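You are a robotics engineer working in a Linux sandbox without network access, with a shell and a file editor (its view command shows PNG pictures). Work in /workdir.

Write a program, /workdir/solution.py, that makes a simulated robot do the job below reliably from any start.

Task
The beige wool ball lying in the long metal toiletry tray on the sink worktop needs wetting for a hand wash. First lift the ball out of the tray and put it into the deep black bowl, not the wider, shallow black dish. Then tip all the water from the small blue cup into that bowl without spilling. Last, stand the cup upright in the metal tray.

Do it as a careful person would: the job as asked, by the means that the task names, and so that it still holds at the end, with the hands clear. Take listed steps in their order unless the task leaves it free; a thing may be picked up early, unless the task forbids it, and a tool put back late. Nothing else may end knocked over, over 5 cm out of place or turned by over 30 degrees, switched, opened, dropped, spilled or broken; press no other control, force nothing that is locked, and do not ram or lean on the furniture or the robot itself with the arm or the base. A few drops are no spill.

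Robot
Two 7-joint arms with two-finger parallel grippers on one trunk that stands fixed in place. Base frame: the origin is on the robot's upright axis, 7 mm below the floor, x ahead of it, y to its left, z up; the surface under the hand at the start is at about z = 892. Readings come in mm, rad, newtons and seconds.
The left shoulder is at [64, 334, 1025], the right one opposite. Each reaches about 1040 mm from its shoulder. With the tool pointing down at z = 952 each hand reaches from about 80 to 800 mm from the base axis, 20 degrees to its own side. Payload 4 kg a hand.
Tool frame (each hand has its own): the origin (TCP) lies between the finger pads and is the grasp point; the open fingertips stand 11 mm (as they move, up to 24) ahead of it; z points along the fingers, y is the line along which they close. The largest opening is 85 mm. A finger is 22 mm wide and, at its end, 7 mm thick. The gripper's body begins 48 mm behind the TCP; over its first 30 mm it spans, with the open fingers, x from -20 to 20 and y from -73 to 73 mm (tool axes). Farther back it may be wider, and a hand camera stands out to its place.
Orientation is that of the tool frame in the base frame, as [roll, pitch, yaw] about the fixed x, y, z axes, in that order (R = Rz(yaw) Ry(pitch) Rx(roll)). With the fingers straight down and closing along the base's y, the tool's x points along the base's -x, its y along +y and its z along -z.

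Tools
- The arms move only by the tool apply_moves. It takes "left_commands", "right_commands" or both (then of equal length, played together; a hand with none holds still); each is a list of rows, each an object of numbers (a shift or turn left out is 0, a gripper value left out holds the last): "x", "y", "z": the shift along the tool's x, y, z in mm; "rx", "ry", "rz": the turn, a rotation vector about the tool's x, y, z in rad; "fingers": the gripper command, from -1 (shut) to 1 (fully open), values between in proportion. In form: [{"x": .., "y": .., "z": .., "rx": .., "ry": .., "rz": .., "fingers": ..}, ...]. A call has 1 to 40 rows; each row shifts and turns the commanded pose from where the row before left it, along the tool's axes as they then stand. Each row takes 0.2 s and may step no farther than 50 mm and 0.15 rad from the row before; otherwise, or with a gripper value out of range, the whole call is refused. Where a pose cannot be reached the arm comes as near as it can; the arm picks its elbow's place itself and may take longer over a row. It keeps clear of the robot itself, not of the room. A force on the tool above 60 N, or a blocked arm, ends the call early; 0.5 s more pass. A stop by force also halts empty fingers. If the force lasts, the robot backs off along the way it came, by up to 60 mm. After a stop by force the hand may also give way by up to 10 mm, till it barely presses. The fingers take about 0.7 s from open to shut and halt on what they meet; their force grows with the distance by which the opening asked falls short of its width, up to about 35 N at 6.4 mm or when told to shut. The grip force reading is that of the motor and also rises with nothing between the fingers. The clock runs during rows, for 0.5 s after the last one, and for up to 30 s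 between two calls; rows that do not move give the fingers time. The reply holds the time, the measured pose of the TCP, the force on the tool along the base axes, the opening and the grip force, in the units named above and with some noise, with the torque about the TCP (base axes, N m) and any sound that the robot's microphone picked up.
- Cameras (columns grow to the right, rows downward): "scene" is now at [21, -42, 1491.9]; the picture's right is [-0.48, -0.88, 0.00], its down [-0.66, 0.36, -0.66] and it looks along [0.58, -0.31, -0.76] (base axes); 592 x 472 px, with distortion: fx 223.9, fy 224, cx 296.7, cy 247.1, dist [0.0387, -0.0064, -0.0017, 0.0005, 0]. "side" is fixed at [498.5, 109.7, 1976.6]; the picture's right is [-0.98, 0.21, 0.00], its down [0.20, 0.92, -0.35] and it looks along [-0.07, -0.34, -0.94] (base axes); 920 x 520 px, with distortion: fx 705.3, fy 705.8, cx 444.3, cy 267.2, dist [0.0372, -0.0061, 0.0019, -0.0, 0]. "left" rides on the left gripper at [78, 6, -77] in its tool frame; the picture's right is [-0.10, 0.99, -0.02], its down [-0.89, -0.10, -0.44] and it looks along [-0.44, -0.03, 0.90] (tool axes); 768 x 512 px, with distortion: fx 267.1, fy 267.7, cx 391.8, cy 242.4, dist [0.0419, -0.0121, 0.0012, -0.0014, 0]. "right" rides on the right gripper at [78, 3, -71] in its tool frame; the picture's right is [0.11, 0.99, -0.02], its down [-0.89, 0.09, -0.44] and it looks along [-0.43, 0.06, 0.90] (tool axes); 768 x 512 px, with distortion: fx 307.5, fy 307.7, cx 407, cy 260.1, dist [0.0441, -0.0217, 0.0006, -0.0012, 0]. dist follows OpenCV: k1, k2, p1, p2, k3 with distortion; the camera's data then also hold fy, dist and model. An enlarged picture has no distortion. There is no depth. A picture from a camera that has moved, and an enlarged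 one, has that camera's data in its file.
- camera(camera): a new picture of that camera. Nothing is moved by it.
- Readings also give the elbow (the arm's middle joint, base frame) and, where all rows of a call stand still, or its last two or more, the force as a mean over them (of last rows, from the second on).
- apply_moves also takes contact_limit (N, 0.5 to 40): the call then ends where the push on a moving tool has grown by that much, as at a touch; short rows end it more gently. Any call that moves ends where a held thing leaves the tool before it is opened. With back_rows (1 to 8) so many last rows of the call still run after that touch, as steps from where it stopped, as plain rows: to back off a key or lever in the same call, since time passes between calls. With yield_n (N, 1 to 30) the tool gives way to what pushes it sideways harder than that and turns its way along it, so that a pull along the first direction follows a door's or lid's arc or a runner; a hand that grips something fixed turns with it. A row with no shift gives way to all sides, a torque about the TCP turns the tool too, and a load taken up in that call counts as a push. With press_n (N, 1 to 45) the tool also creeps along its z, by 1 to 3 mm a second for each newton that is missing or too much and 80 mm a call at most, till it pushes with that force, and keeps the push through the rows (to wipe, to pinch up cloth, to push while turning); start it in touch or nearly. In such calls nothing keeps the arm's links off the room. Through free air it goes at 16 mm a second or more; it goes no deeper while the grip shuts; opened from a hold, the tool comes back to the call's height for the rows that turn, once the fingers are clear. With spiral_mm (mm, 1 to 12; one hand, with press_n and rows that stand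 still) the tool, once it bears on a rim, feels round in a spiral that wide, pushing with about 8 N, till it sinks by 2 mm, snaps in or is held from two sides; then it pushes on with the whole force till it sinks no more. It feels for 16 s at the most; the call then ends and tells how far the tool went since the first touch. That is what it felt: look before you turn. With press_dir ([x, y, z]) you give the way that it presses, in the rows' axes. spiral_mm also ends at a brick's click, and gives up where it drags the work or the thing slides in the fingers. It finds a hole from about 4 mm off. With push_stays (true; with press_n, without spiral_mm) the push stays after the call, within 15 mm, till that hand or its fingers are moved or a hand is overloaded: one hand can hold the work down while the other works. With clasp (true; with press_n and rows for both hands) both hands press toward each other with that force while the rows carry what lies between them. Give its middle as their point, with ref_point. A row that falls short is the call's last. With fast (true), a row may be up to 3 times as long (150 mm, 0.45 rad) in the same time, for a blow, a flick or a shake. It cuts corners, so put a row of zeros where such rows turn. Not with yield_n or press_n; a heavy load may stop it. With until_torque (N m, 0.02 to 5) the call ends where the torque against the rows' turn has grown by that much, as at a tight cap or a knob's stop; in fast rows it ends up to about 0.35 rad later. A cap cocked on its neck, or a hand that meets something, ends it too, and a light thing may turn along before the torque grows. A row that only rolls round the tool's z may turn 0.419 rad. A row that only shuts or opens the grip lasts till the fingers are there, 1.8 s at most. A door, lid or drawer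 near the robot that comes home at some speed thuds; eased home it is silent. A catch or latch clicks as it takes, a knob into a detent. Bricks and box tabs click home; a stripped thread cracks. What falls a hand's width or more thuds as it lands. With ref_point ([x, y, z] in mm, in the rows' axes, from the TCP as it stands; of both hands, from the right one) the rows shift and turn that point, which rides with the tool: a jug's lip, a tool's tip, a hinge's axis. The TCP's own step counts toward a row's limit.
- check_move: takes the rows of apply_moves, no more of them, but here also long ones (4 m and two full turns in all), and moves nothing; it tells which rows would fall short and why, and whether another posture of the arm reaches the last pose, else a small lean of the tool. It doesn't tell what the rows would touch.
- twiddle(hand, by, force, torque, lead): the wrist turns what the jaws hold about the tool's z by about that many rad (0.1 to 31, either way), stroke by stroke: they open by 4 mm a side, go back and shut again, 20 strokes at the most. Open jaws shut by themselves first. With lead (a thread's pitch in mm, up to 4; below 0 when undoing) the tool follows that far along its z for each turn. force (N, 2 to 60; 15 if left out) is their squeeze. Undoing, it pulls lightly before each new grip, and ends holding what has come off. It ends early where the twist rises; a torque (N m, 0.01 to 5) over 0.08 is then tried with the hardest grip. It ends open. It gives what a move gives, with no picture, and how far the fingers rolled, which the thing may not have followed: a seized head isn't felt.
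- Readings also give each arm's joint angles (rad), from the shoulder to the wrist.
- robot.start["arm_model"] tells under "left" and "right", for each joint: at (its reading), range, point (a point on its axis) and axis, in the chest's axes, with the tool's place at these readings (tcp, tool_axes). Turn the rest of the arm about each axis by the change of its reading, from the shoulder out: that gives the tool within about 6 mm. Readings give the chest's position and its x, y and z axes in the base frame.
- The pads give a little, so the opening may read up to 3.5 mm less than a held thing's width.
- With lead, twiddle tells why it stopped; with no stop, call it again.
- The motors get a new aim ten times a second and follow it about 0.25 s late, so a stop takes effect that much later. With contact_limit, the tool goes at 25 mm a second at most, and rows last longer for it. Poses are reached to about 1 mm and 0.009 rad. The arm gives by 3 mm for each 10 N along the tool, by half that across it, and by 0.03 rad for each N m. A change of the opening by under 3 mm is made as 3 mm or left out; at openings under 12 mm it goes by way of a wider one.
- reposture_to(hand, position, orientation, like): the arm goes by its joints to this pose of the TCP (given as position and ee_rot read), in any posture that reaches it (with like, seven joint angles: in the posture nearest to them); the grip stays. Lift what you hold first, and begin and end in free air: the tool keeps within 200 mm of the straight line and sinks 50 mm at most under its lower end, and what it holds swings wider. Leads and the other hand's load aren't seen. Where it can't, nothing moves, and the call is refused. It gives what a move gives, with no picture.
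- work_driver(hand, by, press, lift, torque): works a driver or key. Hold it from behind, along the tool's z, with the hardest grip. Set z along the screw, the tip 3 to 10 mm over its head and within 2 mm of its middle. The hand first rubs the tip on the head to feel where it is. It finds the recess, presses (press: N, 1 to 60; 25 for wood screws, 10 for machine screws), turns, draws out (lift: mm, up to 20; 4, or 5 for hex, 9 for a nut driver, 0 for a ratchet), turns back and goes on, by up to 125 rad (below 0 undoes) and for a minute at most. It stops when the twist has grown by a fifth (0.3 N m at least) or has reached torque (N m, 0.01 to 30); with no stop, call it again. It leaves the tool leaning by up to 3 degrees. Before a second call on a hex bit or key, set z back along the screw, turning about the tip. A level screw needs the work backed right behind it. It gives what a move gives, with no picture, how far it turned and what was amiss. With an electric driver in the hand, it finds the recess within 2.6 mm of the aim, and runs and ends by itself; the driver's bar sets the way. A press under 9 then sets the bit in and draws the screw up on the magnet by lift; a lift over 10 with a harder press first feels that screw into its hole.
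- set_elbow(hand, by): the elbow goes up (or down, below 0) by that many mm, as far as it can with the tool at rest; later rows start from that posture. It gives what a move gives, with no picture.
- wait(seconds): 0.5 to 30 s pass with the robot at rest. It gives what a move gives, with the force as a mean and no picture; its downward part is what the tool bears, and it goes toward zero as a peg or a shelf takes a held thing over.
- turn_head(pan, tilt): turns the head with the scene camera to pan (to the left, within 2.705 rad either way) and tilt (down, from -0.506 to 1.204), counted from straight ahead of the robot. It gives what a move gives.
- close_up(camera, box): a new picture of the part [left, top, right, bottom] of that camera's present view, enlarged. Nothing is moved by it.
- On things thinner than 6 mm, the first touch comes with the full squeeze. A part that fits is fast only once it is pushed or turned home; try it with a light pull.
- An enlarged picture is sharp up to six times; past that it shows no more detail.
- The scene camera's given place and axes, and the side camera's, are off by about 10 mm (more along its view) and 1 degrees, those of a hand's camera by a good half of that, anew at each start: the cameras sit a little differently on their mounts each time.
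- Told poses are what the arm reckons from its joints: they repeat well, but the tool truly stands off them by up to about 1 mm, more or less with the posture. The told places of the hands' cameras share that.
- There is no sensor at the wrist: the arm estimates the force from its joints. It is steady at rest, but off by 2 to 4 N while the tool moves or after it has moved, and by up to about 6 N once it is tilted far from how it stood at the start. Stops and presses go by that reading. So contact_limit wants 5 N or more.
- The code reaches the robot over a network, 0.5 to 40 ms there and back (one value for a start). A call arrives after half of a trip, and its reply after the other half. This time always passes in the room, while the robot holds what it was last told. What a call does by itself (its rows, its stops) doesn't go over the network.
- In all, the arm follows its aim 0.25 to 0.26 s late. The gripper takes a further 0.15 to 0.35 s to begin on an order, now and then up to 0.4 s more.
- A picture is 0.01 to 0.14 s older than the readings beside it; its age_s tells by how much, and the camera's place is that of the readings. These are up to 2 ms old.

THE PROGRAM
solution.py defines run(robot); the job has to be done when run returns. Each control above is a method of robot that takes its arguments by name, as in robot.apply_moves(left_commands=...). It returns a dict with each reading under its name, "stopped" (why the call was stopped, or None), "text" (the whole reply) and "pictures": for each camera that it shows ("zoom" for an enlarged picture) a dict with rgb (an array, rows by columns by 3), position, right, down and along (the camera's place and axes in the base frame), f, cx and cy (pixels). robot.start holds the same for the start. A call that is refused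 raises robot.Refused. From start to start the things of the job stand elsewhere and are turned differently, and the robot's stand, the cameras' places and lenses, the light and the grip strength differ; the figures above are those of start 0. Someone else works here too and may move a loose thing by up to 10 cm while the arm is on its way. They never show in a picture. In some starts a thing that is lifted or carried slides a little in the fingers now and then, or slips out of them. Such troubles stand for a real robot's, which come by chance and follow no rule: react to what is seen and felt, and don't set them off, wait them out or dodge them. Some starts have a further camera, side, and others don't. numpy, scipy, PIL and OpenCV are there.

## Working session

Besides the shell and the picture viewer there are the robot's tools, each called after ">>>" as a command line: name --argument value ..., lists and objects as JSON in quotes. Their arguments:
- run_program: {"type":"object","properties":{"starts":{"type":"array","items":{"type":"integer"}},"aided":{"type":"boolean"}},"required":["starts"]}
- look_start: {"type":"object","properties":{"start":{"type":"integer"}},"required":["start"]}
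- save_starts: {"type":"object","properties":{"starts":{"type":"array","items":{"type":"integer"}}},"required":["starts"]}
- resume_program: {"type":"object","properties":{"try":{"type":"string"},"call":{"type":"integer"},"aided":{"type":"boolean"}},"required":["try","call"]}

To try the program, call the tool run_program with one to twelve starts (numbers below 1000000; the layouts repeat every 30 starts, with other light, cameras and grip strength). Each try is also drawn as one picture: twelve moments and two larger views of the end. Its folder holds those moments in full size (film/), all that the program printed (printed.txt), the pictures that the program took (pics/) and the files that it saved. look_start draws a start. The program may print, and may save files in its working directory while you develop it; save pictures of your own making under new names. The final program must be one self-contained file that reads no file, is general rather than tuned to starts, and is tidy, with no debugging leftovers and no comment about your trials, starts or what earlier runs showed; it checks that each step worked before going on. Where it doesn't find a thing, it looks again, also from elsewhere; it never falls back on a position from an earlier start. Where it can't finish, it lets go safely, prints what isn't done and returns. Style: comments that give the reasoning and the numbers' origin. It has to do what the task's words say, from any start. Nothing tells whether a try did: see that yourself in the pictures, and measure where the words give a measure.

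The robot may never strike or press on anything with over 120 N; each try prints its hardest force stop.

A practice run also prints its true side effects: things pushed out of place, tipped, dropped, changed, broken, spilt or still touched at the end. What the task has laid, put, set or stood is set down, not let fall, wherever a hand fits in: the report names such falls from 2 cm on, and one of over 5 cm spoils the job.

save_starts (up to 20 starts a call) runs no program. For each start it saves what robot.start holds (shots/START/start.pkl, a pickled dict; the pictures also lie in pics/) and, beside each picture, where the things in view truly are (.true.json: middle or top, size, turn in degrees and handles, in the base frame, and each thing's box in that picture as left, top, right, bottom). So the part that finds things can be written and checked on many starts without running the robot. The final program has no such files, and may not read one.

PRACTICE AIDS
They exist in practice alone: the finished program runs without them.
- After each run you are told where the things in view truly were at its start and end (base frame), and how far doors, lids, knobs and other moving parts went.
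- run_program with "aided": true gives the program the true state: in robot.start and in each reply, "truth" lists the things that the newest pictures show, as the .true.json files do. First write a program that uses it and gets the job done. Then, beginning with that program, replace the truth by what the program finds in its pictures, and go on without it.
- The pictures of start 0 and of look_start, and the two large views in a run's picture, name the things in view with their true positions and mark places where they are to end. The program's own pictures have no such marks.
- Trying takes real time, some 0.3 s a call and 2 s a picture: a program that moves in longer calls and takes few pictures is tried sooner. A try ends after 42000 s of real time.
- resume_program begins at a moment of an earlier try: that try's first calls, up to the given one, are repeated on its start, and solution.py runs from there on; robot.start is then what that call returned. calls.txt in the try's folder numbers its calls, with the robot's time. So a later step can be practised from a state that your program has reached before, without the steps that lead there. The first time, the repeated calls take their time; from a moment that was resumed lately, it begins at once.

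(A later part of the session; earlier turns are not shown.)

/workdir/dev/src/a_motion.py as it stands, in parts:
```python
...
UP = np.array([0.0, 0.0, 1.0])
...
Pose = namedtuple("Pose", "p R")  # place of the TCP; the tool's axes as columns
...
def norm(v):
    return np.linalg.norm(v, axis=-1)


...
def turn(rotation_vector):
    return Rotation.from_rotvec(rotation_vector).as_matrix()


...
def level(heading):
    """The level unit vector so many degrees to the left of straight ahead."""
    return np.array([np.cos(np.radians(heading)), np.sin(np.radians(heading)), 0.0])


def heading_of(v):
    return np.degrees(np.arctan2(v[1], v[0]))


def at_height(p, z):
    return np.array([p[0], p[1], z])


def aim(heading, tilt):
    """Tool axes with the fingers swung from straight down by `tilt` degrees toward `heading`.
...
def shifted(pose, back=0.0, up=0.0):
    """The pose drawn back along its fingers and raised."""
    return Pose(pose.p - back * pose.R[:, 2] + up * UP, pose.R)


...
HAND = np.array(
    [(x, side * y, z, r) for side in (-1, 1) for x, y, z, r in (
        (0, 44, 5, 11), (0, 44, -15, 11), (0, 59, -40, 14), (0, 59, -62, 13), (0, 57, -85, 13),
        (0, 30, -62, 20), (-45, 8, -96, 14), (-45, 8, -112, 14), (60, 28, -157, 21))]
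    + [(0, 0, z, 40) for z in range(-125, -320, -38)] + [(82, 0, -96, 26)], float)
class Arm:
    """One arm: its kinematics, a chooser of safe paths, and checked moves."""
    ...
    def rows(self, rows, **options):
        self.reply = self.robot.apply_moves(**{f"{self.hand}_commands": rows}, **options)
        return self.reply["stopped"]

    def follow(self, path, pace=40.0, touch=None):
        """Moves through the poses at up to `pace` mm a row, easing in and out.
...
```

```bash
cd /workdir/dev; cat > src/pourtest.py <<'E'
np.set_printoptions(precision=2,suppress=True,linewidth=200)
PROFILE=np.array([(0,0.05),(0.5,0.05),(0.72,0.2),(0.87,0.5),(0.97,0.92),(1.03,0.92),(1.6,0.1)])
def run(robot):
    arm=Arm(robot,'right')
    def shots():
        robot.close_up(camera='side',box=[250,160,690,410]); return robot.camera(camera='right')
    away=Pose(np.array([450.,30,1120]),aim(-45,55))
    arm.follow([away],15)
    T={t['name']:t for t in shots()['truth']}
    C=lambda n:np.array(T[n]['centre'])
    BALL,BOWL,CUP='wool dryer ball','black bowl','detergent cup'
    top,brim=T[BOWL]['foot_top_z'];RB=np.mean(T[BOWL]['size'][:2])/2;rb=T[BALL]['size'][0]/2;hc=30;rc=33.7
    g=arm.pose;axis=g.R.T@UP;rim=g.R.T@(C(CUP)+15*UP-g.p)
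    ring=np.array([level(a) for a in range(0,360,20)])*(rc-2)@g.R+rim
    body=np.vstack([HAND,np.c_[np.vstack([ring-2*axis,ring-(hc-2)*axis]),[2]*36]])
    body[:18,1]-=np.sign(body[:18,1])*np.where(body[:18,2]>-50,9,0)
    body[[0,1,9,10],3]=8
    def pour(h,phi,side,rho):
        R0=aim(h,55);d=level(h+phi);lip=rim+rc*R0.T@d;path=[];L=[]
        spot=C(BOWL)-rho*level(side)
        for a in range(0,121,5):
            R=turn(np.cross(UP,d)*np.radians(a))@R0
            R=turn(UP*np.radians(h-heading_of(R[:,2])))@R
            mid=rim-hc/2*axis
            P=(body[:,:3]-mid)@R.T+at_height(spot,0);r=body[:,3]+MARGIN
            rr=norm((P-C(BOWL))[:,:2]);rr=np.clip(RB,rr-r,rr+r)
            need=top+np.interp(rr/RB,*PROFILE.T)*RB+r
            e=(r+rb)**2-norm((P-C(BALL))[:,:2])**2
            need=np.maximum(need,np.where(e>0,C(BALL)[2]+np.sqrt(np.abs(e)),0))
            path.append(Pose(at_height(spot,(need-P[:,2]).max())-R@mid,R));L.append(path[-1].p+R@lip)
        return path,np.array(L)
    best=None
    sd=heading_of(C(BALL)-C(BOWL))
    for h,phi,side,rho in itertools.product(HS,PHIS,(sd,),range(24,60,4)):
        path,L=pour(h,phi,side,rho);c=L[4:10,2].mean()-brim
        if best is None or c<best[0]: best=(c,h,phi,rho,path,L)
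    c,h,phi,rho,path,L=best
    print(best[:4],(L[:,2]-brim).round(),norm((L-C(BOWL))[:,:2]).round(),(norm((L-C(BALL))[:,:2])-rb).round(),sep='\n')
    over=Pose(at_height(path[0].p,brim+45),path[0].R)
    arm.follow([over],15);arm.follow(path[:1],10)
    arm.follow(path[1:11],PACE);robot.camera(camera='right')
    arm.follow(path[11:],25);arm.rows([{}]*5)
    arm.follow([shifted(p,0,15) for p in path[::-1]]+[over],40)
    arm.follow([away]);T={t['name']:t for t in shots()['truth']};print(C(BALL),C(BOWL))
E
cat > drops.py <<'E'
import sys,glob,cv2,numpy as np
d=glob.glob(f'/workdir/runs/{sys.argv[1]}*')[0]
f=sorted(glob.glob(d+'/pics/*zoom.png'))[-2:];a,b=[cv2.imread(x) for x in f]
def hp(i):
    g=np.sqrt(cv2.cvtColor(i,6).astype('f4')+10);return cv2.GaussianBlur(g,(0,0),1)-cv2.GaussianBlur(g,(0,0),4)
df=np.abs(hp(b)-hp(a))
r=sorted(glob.glob(d+'/pics/*right.png'))[-2];r=cv2.imread(r);r=cv2.resize((255*(r/255.)**0.7).astype('uint8'),(777,b.shape[0]))
cv2.imwrite('/workdir/dev/z.png',np.hstack([r,np.dstack([np.clip(df*900-40,0,255).astype('uint8')]*3)]))
E
(cat src/a_motion.py; echo "MARGIN=5;HS=(-75,-60,-45);PHIS=(-25,25);PACE=12"; cat src/pourtest.py) > ../solution.py
```

```text
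(no output)
```

>>> resume_program --try "009_start0" --call 42 --aided true

```text
start 0: the program crashed; ended at 98 s after 9 calls; force stops 0; side effects: detergent cup tipped; detergent cup is still touched; picture: runs/010_start0/film.png
truly, at the start (base frame, mm): wool dryer ball middle [801.0, -220.0, 928.0], turned -75.0 degrees; black bowl middle [416.0, -239.0, 933.0], turned 94.0 degrees; detergent cup middle [262.0, -272.0, 907.0], turned 138.0 degrees; silver tray middle [796.0, -310.0, 900.0], turned 178.0 degrees; hair dryer cord middle [325.0, -371.0, 916.0]; hair dryer switch middle [624.0, -381.0, 1464.0], slid to 0.0 (shut 0.0, open 23.0); hair dryer stand middle [649.0, -382.0, 1166.0], turned 177.0 degrees; hair dryer middle [662.0, -373.0, 1460.0], turned 160.0 degrees
truly, at the end (base frame, mm): wool dryer ball middle [425.0, -271.0, 930.0], turned -136.0 degrees; black bowl middle [416.0, -238.0, 933.0], turned 93.0 degrees; detergent cup middle [391.0, -194.0, 1002.0], turned 91.0 degrees; silver tray middle [796.0, -310.0, 900.0], turned 178.0 degrees; hair dryer cord middle [325.0, -371.0, 916.0]; hair drawer middle [422.0, -310.0, 765.0], slid to 0.0 (shut 0.0, open 360.0); hair dryer stand middle [649.0, -382.0, 1166.0], turned 177.0 degrees; hair oil bottle middle [787.0, -338.0, 970.0], turned -112.0 degrees
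truly, parts that move: hair dryer switch slides from 0 (shut) to 23 (open) mm: 0 at the start, 0 to 0 on the way, 0 at the end; faucet spout turns from -40 (shut) to 40 (open) degrees: 0 at the start, 0 to 0 on the way, 0 at the end; cold tap turns from 0 (shut) to 120 (open) degrees: 0 at the start, 0 to 0 on the way, 0 at the end; hot tap turns from 0 (shut) to 120 (open) degrees: 0 at the start, 0 to 0 on the way, 0 at the end; hair drawer slides from 0 (shut) to 360 (open) mm: 0 at the start, 0 to 0 on the way, 0 at the end
(np.float64(-19.568108104173007), -60, -25, 32)
[  5.   3.  -1.  -7. -12. -16. -19. -21. -24. -26. -27. -29. -24. -22. -21. -22. -22. -23. -24. -25. -24. -21. -19. -16. -12.]
[ 6.  8.  9. 11. 13. 15. 18. 22. 26. 31. 37. 42. 46. 48. 49. 48. 47. 46. 44. 42. 39. 37. 34. 31. 29.]
[ 0. -1. -1. -1.  0.  2.  5.  9. 15. 22. 29. 36. 42. 45. 47. 47. 47. 46. 44. 42. 40. 37. 35. 32. 30.]
Traceback (most recent call last):
  File "solution.py", line 284, in run
    arm.follow(path[11:],25);arm.rows([{}]*5)
    ~~~~~~~~~~^^^^^^^^^^^^^^
  File "solution.py", line 217, in follow
    raise Trouble(f"a move was stopped: {stopped}")
<run_path>.Trouble: a move was stopped: stopped in row 29 (right hand): the arm was blocked (forearm on something outside); the commanded pose is now the measured one
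```

```bash
cd /workdir/dev; python3 -c "
import cv2,glob,numpy as np
r=cv2.imread(sorted(glob.glob('../runs/010_start0/pics/*right.png'))[-1]);r=(255*(r/255.)**0.7).astype('uint8')
f=cv2.imread('../runs/010_start0/film.png')[600:]
cv2.imwrite('z.png',np.hstack([cv2.resize(r,(600,400)),f]))"
```

```text
(no output)
```

View /workdir/dev/z.png

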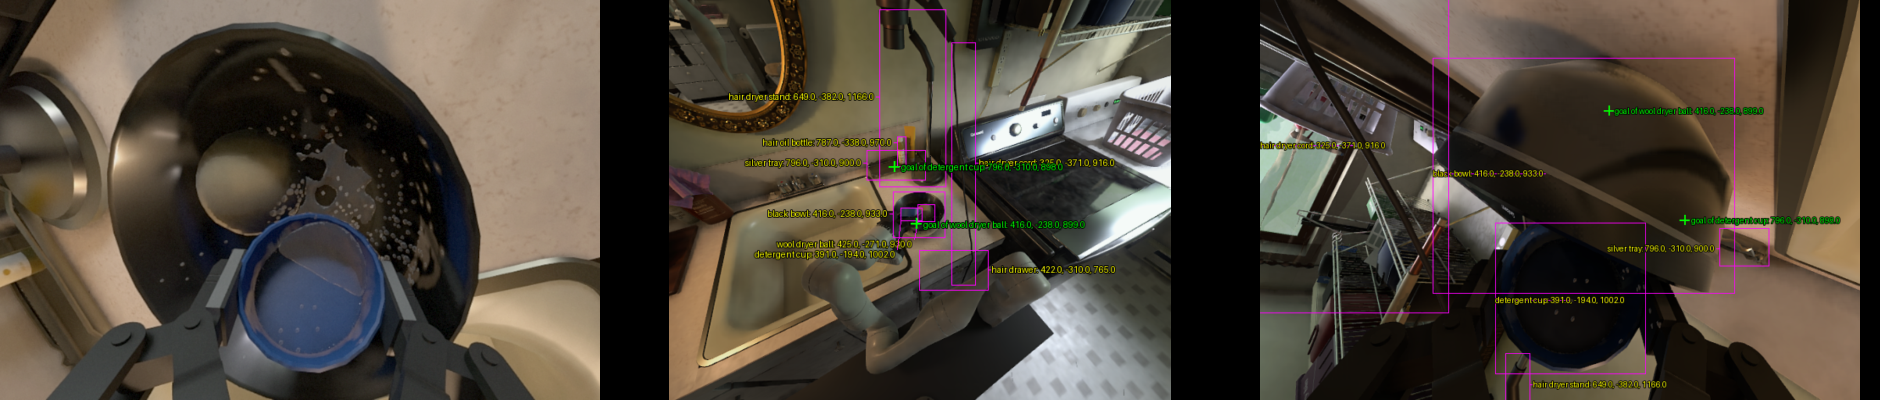

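```bash
cd /workdir/dev; sed -i 's/(need-P\[:,2\]).max())/(need-P[:,2]).max()+RAISE)/; s/brim+45)/brim+45+RAISE)/' src/pourtest.py; (cat src/a_motion.py; echo "MARGIN=5;HS=(-75,-60);PHIS=(25,);PACE=12;RAISE=0"; cat src/pourtest.py) > ../solution.py
```

```text
(no output)
```

>>> resume_program --try "009_start0" --call 42 --aided true

```text
start 0: the program ran to its end; ended at 109 s after 14 calls; force stops 0; side effects: detergent cup is still touched; picture: runs/011_start0/film.png
truly, at the start (base frame, mm): wool dryer ball middle [801.0, -220.0, 928.0], turned -75.0 degrees; black bowl middle [416.0, -239.0, 933.0], turned 94.0 degrees; detergent cup middle [262.0, -272.0, 907.0], turned 138.0 degrees; silver tray middle [796.0, -310.0, 900.0], turned 178.0 degrees; hair dryer cord middle [325.0, -371.0, 916.0]; hair dryer switch middle [624.0, -381.0, 1464.0], slid to 0.0 (shut 0.0, open 23.0); hair dryer stand middle [649.0, -382.0, 1166.0], turned 177.0 degrees; hair dryer middle [662.0, -373.0, 1460.0], turned 160.0 degrees
truly, at the end (base frame, mm): wool dryer ball middle [427.0, -271.0, 930.0], turned -134.0 degrees; black bowl middle [416.0, -239.0, 933.0], turned 95.0 degrees; detergent cup middle [454.0, 26.0, 1110.0], turned 142.0 degrees; silver tray middle [796.0, -310.0, 900.0], turned 178.0 degrees; faucet spout middle [782.0, 125.0, 990.0], turned to 0.0 degrees (shut -40.0, open 40.0); cold tap middle [837.0, 68.0, 932.0], turned to 0.0 degrees (shut 0.0, open 120.0)
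truly, parts that move: hair dryer switch slides from 0 (shut) to 23 (open) mm: 0 at the start, 0 to 0 on the way, 0 at the end; faucet spout turns from -40 (shut) to 40 (open) degrees: 0 at the start, 0 to 0 on the way, 0 at the end; cold tap turns from 0 (shut) to 120 (open) degrees: 0 at the start, 0 to 0 on the way, 0 at the end
(np.float64(-19.82872428548069), -75, 25, 32)
[  5.   2.  -2.  -7. -13. -16. -19. -22. -24. -26. -27. -22. -19. -20. -22. -24. -26. -28. -27. -25. -23. -20. -18. -15. -11.]
[14. 16. 17. 19. 21. 23. 26. 30. 34. 39. 43. 48. 51. 52. 52. 51. 50. 48. 46. 43. 40. 37. 34. 31. 29.]
[ 5.  5.  5.  6.  8. 10. 14. 18. 24. 30. 37. 43. 48. 50. 51. 51. 50. 48. 46. 43. 41. 38. 35. 32. 29.]
[ 427. -271.  930.] [ 416. -239.  933.]
```

```bash
cd /workdir/dev; (cat src/a_motion.py; echo "MARGIN=5;HS=(-75,-60);PHIS=(25,);PACE=12;RAISE=25"; cat src/pourtest.py) > ../solution.py
```

```text
(no output)
```

>>> resume_program --try "009_start0" --call 42 --aided true

```text
start 0: the program ran to its end; ended at 108 s after 14 calls; force stops 0; side effects: detergent cup is still touched; picture: runs/012_start0/film.png
truly, at the start (base frame, mm): wool dryer ball middle [801.0, -220.0, 928.0], turned -75.0 degrees; black bowl middle [416.0, -239.0, 933.0], turned 94.0 degrees; detergent cup middle [262.0, -272.0, 907.0], turned 138.0 degrees; silver tray middle [796.0, -310.0, 900.0], turned 178.0 degrees; hair dryer cord middle [325.0, -371.0, 916.0]; hair dryer switch middle [624.0, -381.0, 1464.0], slid to 0.0 (shut 0.0, open 23.0); hair dryer stand middle [649.0, -382.0, 1166.0], turned 177.0 degrees; hair dryer middle [662.0, -373.0, 1460.0], turned 160.0 degrees
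truly, at the end (base frame, mm): wool dryer ball middle [427.0, -272.0, 930.0], turned -134.0 degrees; black bowl middle [416.0, -239.0, 933.0], turned 94.0 degrees; detergent cup middle [454.0, 27.0, 1109.0], turned 143.0 degrees; silver tray middle [796.0, -310.0, 900.0], turned 178.0 degrees; faucet spout middle [782.0, 125.0, 990.0], turned to 0.0 degrees (shut -40.0, open 40.0); cold tap middle [837.0, 68.0, 932.0], turned to 0.0 degrees (shut 0.0, open 120.0)
truly, parts that move: hair dryer switch slides from 0 (shut) to 23 (open) mm: 0 at the start, 0 to 0 on the way, 0 at the end; faucet spout turns from -40 (shut) to 40 (open) degrees: 0 at the start, 0 to 0 on the way, 0 at the end; cold tap turns from 0 (shut) to 120 (open) degrees: 0 at the start, 0 to 0 on the way, 0 at the end
(np.float64(5.613794818020779), -75, 25, 32)
[30. 27. 23. 18. 13.  9.  7.  4.  2. -0.  0.  5.  7.  6.  4.  1. -1. -3. -2. -0.  2.  4.  7. 10. 13.]
[14. 16. 17. 19. 21. 23. 26. 30. 34. 38. 43. 48. 51. 52. 52. 51. 50. 48. 45. 43. 40. 37. 34. 31. 28.]
[ 5.  5.  5.  6.  8. 10. 14. 18. 24. 30. 37. 43. 48. 50. 51. 51. 50. 48. 46. 43. 41. 38. 35. 32. 29.]
[ 427. -272.  930.] [ 416. -239.  933.]
```

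```bash
cd /workdir/dev; python3 drops.py 011; cp z.png z1.png; python3 drops.py 012; python3 -c "
import cv2,numpy as np
cv2.imwrite('z.png',np.vstack([cv2.imread('z1.png'),cv2.imread('z.png')]))"
```

```text
(no output)
```

View /workdir/dev/z.png

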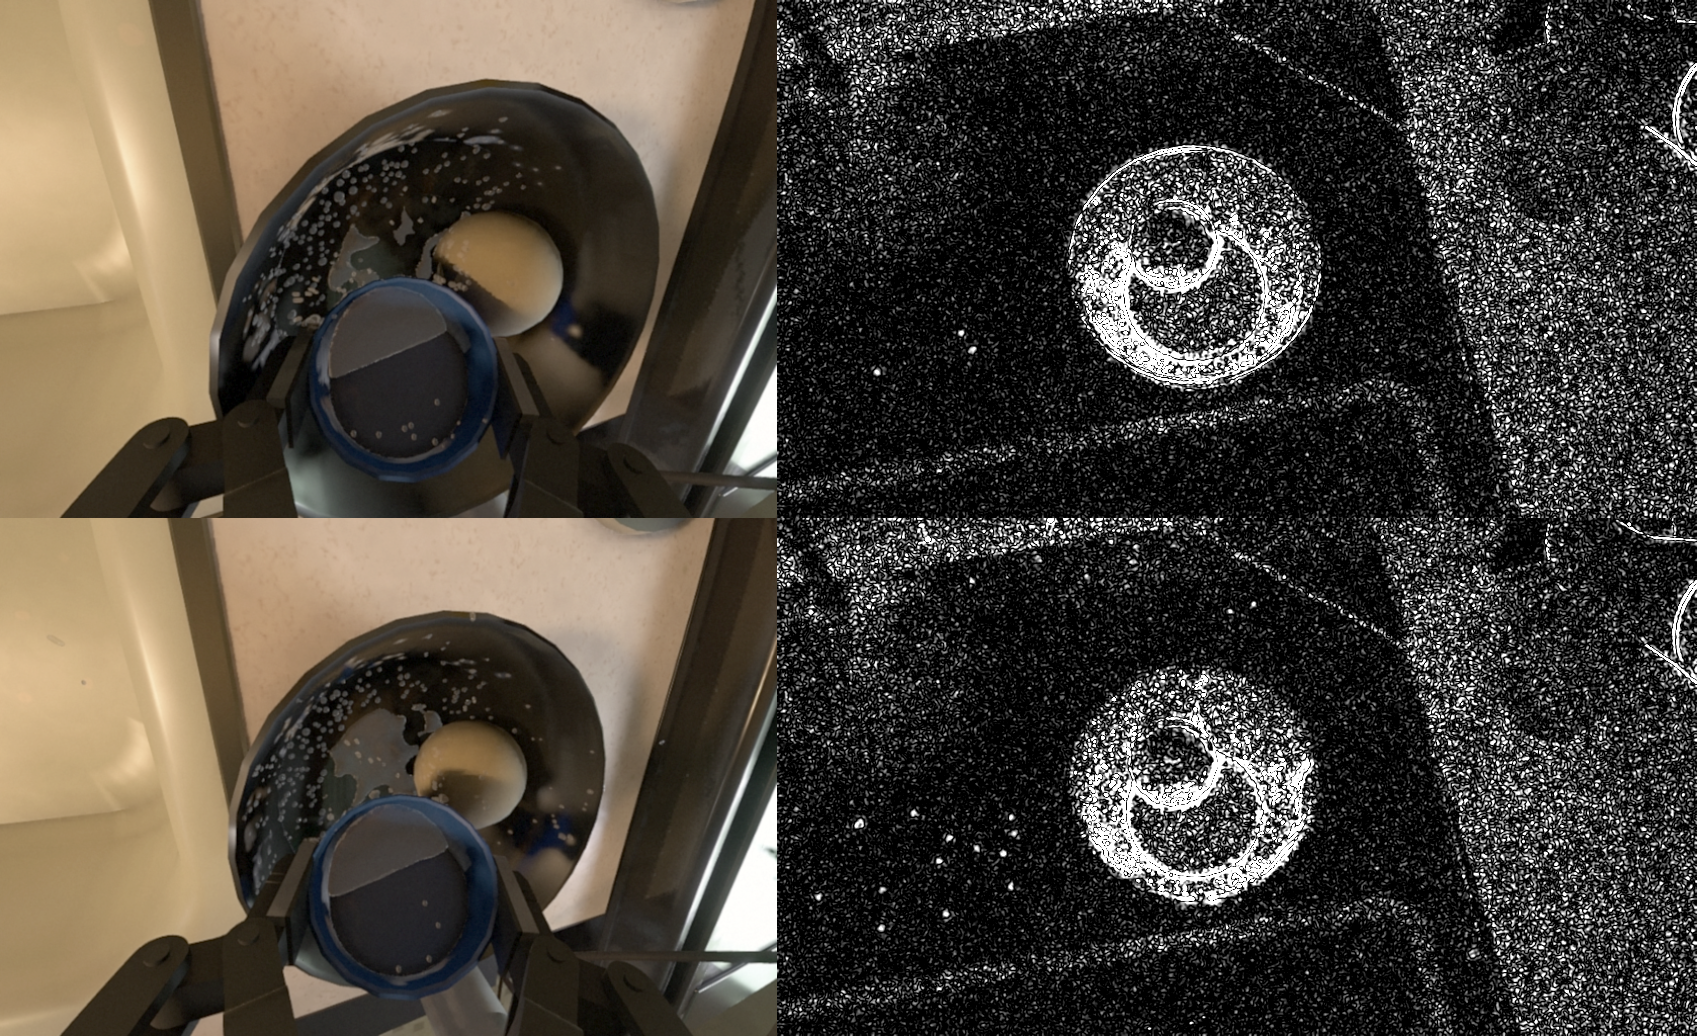

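```bash
cd /workdir; ls; ls dev dev/src runs; cat dev/src/a_motion.py
```

```text
dev
pics
runs
shots
solution.py
start0
dev:
common.py
drops.py
kin.py
m_right0.png
m_right1.png
m_scene0.png
m_scene1.png
m_side0.png
m_side1.png
mont.py
src
z.png
z1.png

dev/src:
a_motion.py
aided1.py
pourtest.py

runs:
002_start0
003_start1
003_start6
004_start1
005_start1
006_start1
007_start1
008_start1
009_start0
010_start0
011_start0
012_start0
import itertools
from collections import namedtuple

import cv2
import numpy as np
from scipy.ndimage import map_coordinates, maximum_filter
from scipy.optimize import least_squares
from scipy.spatial.transform import Rotation

UP = np.array([0.0, 0.0, 1.0])
OPEN = 85.0  # the largest opening of the fingers

Pose = namedtuple("Pose", "p R")  # place of the TCP; the tool's axes as columns


class Trouble(Exception):
    """A step did not work; the message says what was seen or felt."""


# ---------------------------------------------------------------- geometry

def norm(v):
    return np.linalg.norm(v, axis=-1)


def unit(v):
    v = np.asarray(v, float)
    return v / np.maximum(norm(v), 1e-9)[..., None]


def turn(rotation_vector):
    return Rotation.from_rotvec(rotation_vector).as_matrix()


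def turn_of(matrix):
    return Rotation.from_matrix(matrix).as_rotvec()


def level(heading):
    """The level unit vector so many degrees to the left of straight ahead."""
    return np.array([np.cos(np.radians(heading)), np.sin(np.radians(heading)), 0.0])


def heading_of(v):
    return np.degrees(np.arctan2(v[1], v[0]))


def at_height(p, z):
    return np.array([p[0], p[1], z])


def aim(heading, tilt):
    """Tool axes with the fingers swung from straight down by `tilt` degrees toward `heading`.

    They close along a level line, and the hand's camera is on the upper side.
    """
    s, c = np.sin(np.radians(tilt)), np.cos(np.radians(tilt))
    x, z = c * level(heading) + s * UP, s * level(heading) - c * UP
    return np.column_stack([x, np.cross(z, x), z])


def shifted(pose, back=0.0, up=0.0):
    """The pose drawn back along its fingers and raised."""
    return Pose(pose.p - back * pose.R[:, 2] + up * UP, pose.R)


def between(a, b, share):
    return Pose(a.p + share * (b.p - a.p), a.R @ turn(share * turn_of(a.R.T @ b.R)))


def span(a, b):
    """The size of a move in mm; a turn counts with a row's limits, 50 mm to 0.15 rad."""
    return max(norm(b.p - a.p), norm(turn_of(a.R.T @ b.R)) * 50 / 0.15)


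def off_segment(points, a, b):
    """Distance of points from the straight piece between a and b."""
    a, way = np.asarray(a, float), np.subtract(b, a)
    share = np.clip((points - a) @ way / (way @ way), 0, 1)
    return norm(points - a - share[..., None] * way)


# ---------------------------------------------------------------- the arm

# The open hand as spheres (x, y, z, radius) in the tool frame, from the gripper's data and from
# its outline as the other hand's camera shows it: pads, knuckles, links, palm, the block under
# the base and the wrist's camera housing on both sides; then base, wrist and hand camera.
HAND = np.array(
    [(x, side * y, z, r) for side in (-1, 1) for x, y, z, r in (
        (0, 44, 5, 11), (0, 44, -15, 11), (0, 59, -40, 14), (0, 59, -62, 13), (0, 57, -85, 13),
        (0, 30, -62, 20), (-45, 8, -96, 14), (-45, 8, -112, 14), (60, 28, -157, 21))]
    + [(0, 0, z, 40) for z in range(-125, -320, -38)] + [(82, 0, -96, 26)], float)


class Arm:
    """One arm: its kinematics, a chooser of safe paths, and checked moves."""

    def __init__(self, robot, hand):
        self.robot, self.hand, self.reply = robot, hand, robot.start
        model = robot.start["arm_model"][hand]
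        chest, axes = np.array(robot.start["chest position"]), np.array(robot.start["chest axes"])
        self.q0 = np.array(model["at"])
        self.low, self.high = np.array(model["range"]).T
        self.points = chest + np.array(model["point"]) @ axes
        self.axes = unit(np.array(model["axis"]) @ axes)
        self.tool = Pose(chest + np.array(model["tcp"]) @ axes,
                         (np.array(model["tool_axes"]) @ axes).T)

    def reading(self, name):
        return np.array(self.reply[f"{self.hand}_{name}"], float)

    @property
    def pose(self):
        return Pose(self.reading("position"),
                    Rotation.from_euler("xyz", self.reading("ee_rot")).as_matrix())

    @property
    def width(self):
        return float(self.reading("width"))

    def forward(self, q):
        """Tool poses, joint places and joint axes for rows of joint angles."""
        R, shift = np.tile(np.eye(3), (len(q), 1, 1)), np.zeros((len(q), 3))
        places, axes = [], []
        for point, axis, angle in zip(self.points, self.axes, (q - self.q0).T):
            places.append(R @ point + shift)
            axes.append(R @ axis)
            R = R @ turn(angle[:, None] * axis)
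            shift = places[-1] - R @ point
        tool = Pose(R @ self.tool.p + shift, R @ self.tool.R)
        return tool, np.stack(places, 1), np.stack(axes, 1)

    def inverse(self, q, goal, rounds):
        """Joint angles for the goal with the least change from q, which is how the arm moves."""
        lever = 300.0  # mm from wrist to TCP: makes shifts and turns comparable
        for _ in range(rounds):
            tool, places, axes = self.forward(q)
            miss = np.hstack([(goal.p - tool.p) / lever, turn_of(goal.R @ tool.R.swapaxes(1, 2))])
            J = np.concatenate([np.cross(axes, tool.p[:, None] - places) / lever, axes], 2)
            step = J @ np.linalg.solve(J.swapaxes(1, 2) @ J + 1e-4 * np.eye(6), miss[..., None])
            step = step[..., 0] / np.maximum(1, np.abs(step).max(1) / 0.3)
            q = np.clip(q + step, self.low, self.high)
        return q

    def rate(self, paths, obstacles):
        """Cost of each path (equally many poses, from where the hand is); inf if it won't do.

        The arm is led along them in thought. Nearness to an obstacle or to a joint's end costs,
        and so does travel of the joints, which shoots up where the wrist is nearly straight.
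        An obstacle is a pair: its distance from given points, and the room wanted round it.
        """
        q = np.tile(self.reading("joint angles"), (len(paths), 1))
        paths = [[self.pose] + list(path) for path in paths]
        room = np.full((len(obstacles), len(q)), np.inf)
        play, miss, travel = np.full(len(q), np.inf), np.zeros(len(q)), np.zeros(len(q))
        along = np.linspace(0, 1, 7)[:, None]
        radii = np.r_[HAND[:, 3], [50] * 2 * len(along)]  # the links are under 100 mm thick
        for k in range(1, len(paths[0])):
            a, b = (Pose(*map(np.array, zip(*(path[i] for path in paths)))) for i in (k - 1, k))
            swing = turn_of(a.R.swapaxes(1, 2) @ b.R)
            steps = int(max(span(path[k - 1], path[k]) for path in paths) / 25) + 1
            for share in np.arange(1, steps + 1) / steps:
                goal = Pose(a.p + share * (b.p - a.p), a.R @ turn(share * swing))
                before, q = q, self.inverse(q, goal, 2)
                tool, places, _ = self.forward(q)
                spheres = np.hstack(
                    [tool.p[:, None] + HAND[:, :3] @ tool.R.swapaxes(1, 2)]
                    + [places[:, [j]] * (1 - along) + places[:, [j + 2]] * along for j in (1, 3)])
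                for i, (distance, _) in enumerate(obstacles):
                    room[i] = np.minimum(room[i], (distance(spheres) - radii).min(1))
                play = np.minimum(play, np.minimum(q - self.low, self.high - q).min(1))
                miss = np.maximum(miss, norm(tool.p - goal.p))
                travel += norm(q - before)
        wanted = np.array([[wanted] for _, wanted in obstacles])
        cost = (10 * (np.maximum(0, 1 - room / wanted) ** 2).sum(0)
                + 4 * np.maximum(0, 1 - play / 0.3) ** 2 + 0.2 * travel)
        self.debug = room, play, miss, travel  #DEV
        return np.where((miss < 3) & (room.min(0) > 0), cost, np.inf)

    def choose(self, options, obstacles, purpose):
        """The best path of options (extra cost, path)."""
        extra, paths = zip(*options)
        cost = self.rate(paths, obstacles) + extra
        if not np.isfinite(cost.min()):
            raise Trouble(f"there is no clear way to {purpose}")
        i = int(np.argmin(cost)); z = paths[i][-1].R[:, 2]  #DEV
        print(f"  plan {purpose}: #{i} of {np.isfinite(cost).sum()}/{len(cost)} cost {cost[i]:.1f} head {heading_of(z):.0f} tilt {np.degrees(np.arccos(-z[2])):.0f} room", self.debug[0][:, i].round(), "play %.2f miss %.1f travel %.1f" % tuple(d[i] for d in self.debug[1:]))  #DEV
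        return paths[int(np.argmin(cost))]

    def rows(self, rows, **options):
        self.reply = self.robot.apply_moves(**{f"{self.hand}_commands": rows}, **options)
        return self.reply["stopped"]

    def follow(self, path, pace=40.0, touch=None):
        """Moves through the poses at up to `pace` mm a row, easing in and out.

        With `touch` (N) the move may end at a contact, and tells whether it did.
        """
        path = [self.pose] + list(path)
        marks = np.cumsum([0] + [span(a, b) + 1e-6 for a, b in zip(path, path[1:])])
        # The speed grows over the first three rows and fades over the last three.
        count = int(marks[-1] / pace) + 4
        speeds = np.minimum(np.minimum(np.arange(count), np.arange(count)[::-1]) + 0.5, 3)
        stations = np.interp(np.cumsum(speeds) / speeds.sum() * marks[-1], marks, range(len(path)))
        rows, last = [], path[0]
        for station in stations:
            k = min(int(station), len(path) - 2)
            pose = between(path[k], path[k + 1], station - k)
            step = np.r_[last.R.T @ (pose.p - last.p), turn_of(last.R.T @ pose.R)]
            rows.append(dict(zip(("x", "y", "z", "rx", "ry", "rz"), step.tolist())))
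            last = pose
        for first in range(0, len(rows), 40):
            stopped = self.rows(rows[first:first + 40], **({"contact_limit": touch} if touch else {}))
            if stopped and touch:
                return True
            if stopped:
                raise Trouble(f"a move was stopped: {stopped}")
        if span(self.pose, path[-1]) > 15:
            raise Trouble("the arm fell short of its aim")
        return False

    def fingers(self, opening):
        """Drives the fingers to an opening in mm; the still row lets them settle."""
        command = float(np.clip(2 * opening / OPEN - 1, -1, 1))
        self.rows([{"fingers": command}] * 2)

    def raise_elbow(self):
        """Moves of the hand let the elbow drift sideways; this puts it back on top."""
        self.reply = self.robot.set_elbow(hand=self.hand, by=300)

    def reposture(self, pose):
        """Goes to the pose by the joints, into the posture with the elbow up and the wrist bent down."""
        swing = np.radians(heading_of(pose.p - 300 * pose.R[:, 2] - self.points[1]))
        seed = np.array([[swing * np.sign(self.axes[0, 2]), 0.3, 0, 1.5, 0, 1.2, 0]])
        self.reply = self.robot.reposture_to(
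            hand=self.hand, position=pose.p.tolist(),
            orientation=Rotation.from_matrix(pose.R).as_euler("xyz").tolist(),
            like=self.inverse(seed, pose, 40)[0].tolist())
        if self.reply["stopped"]:
            raise Trouble(f"a move was stopped: {self.reply['stopped']}")
```

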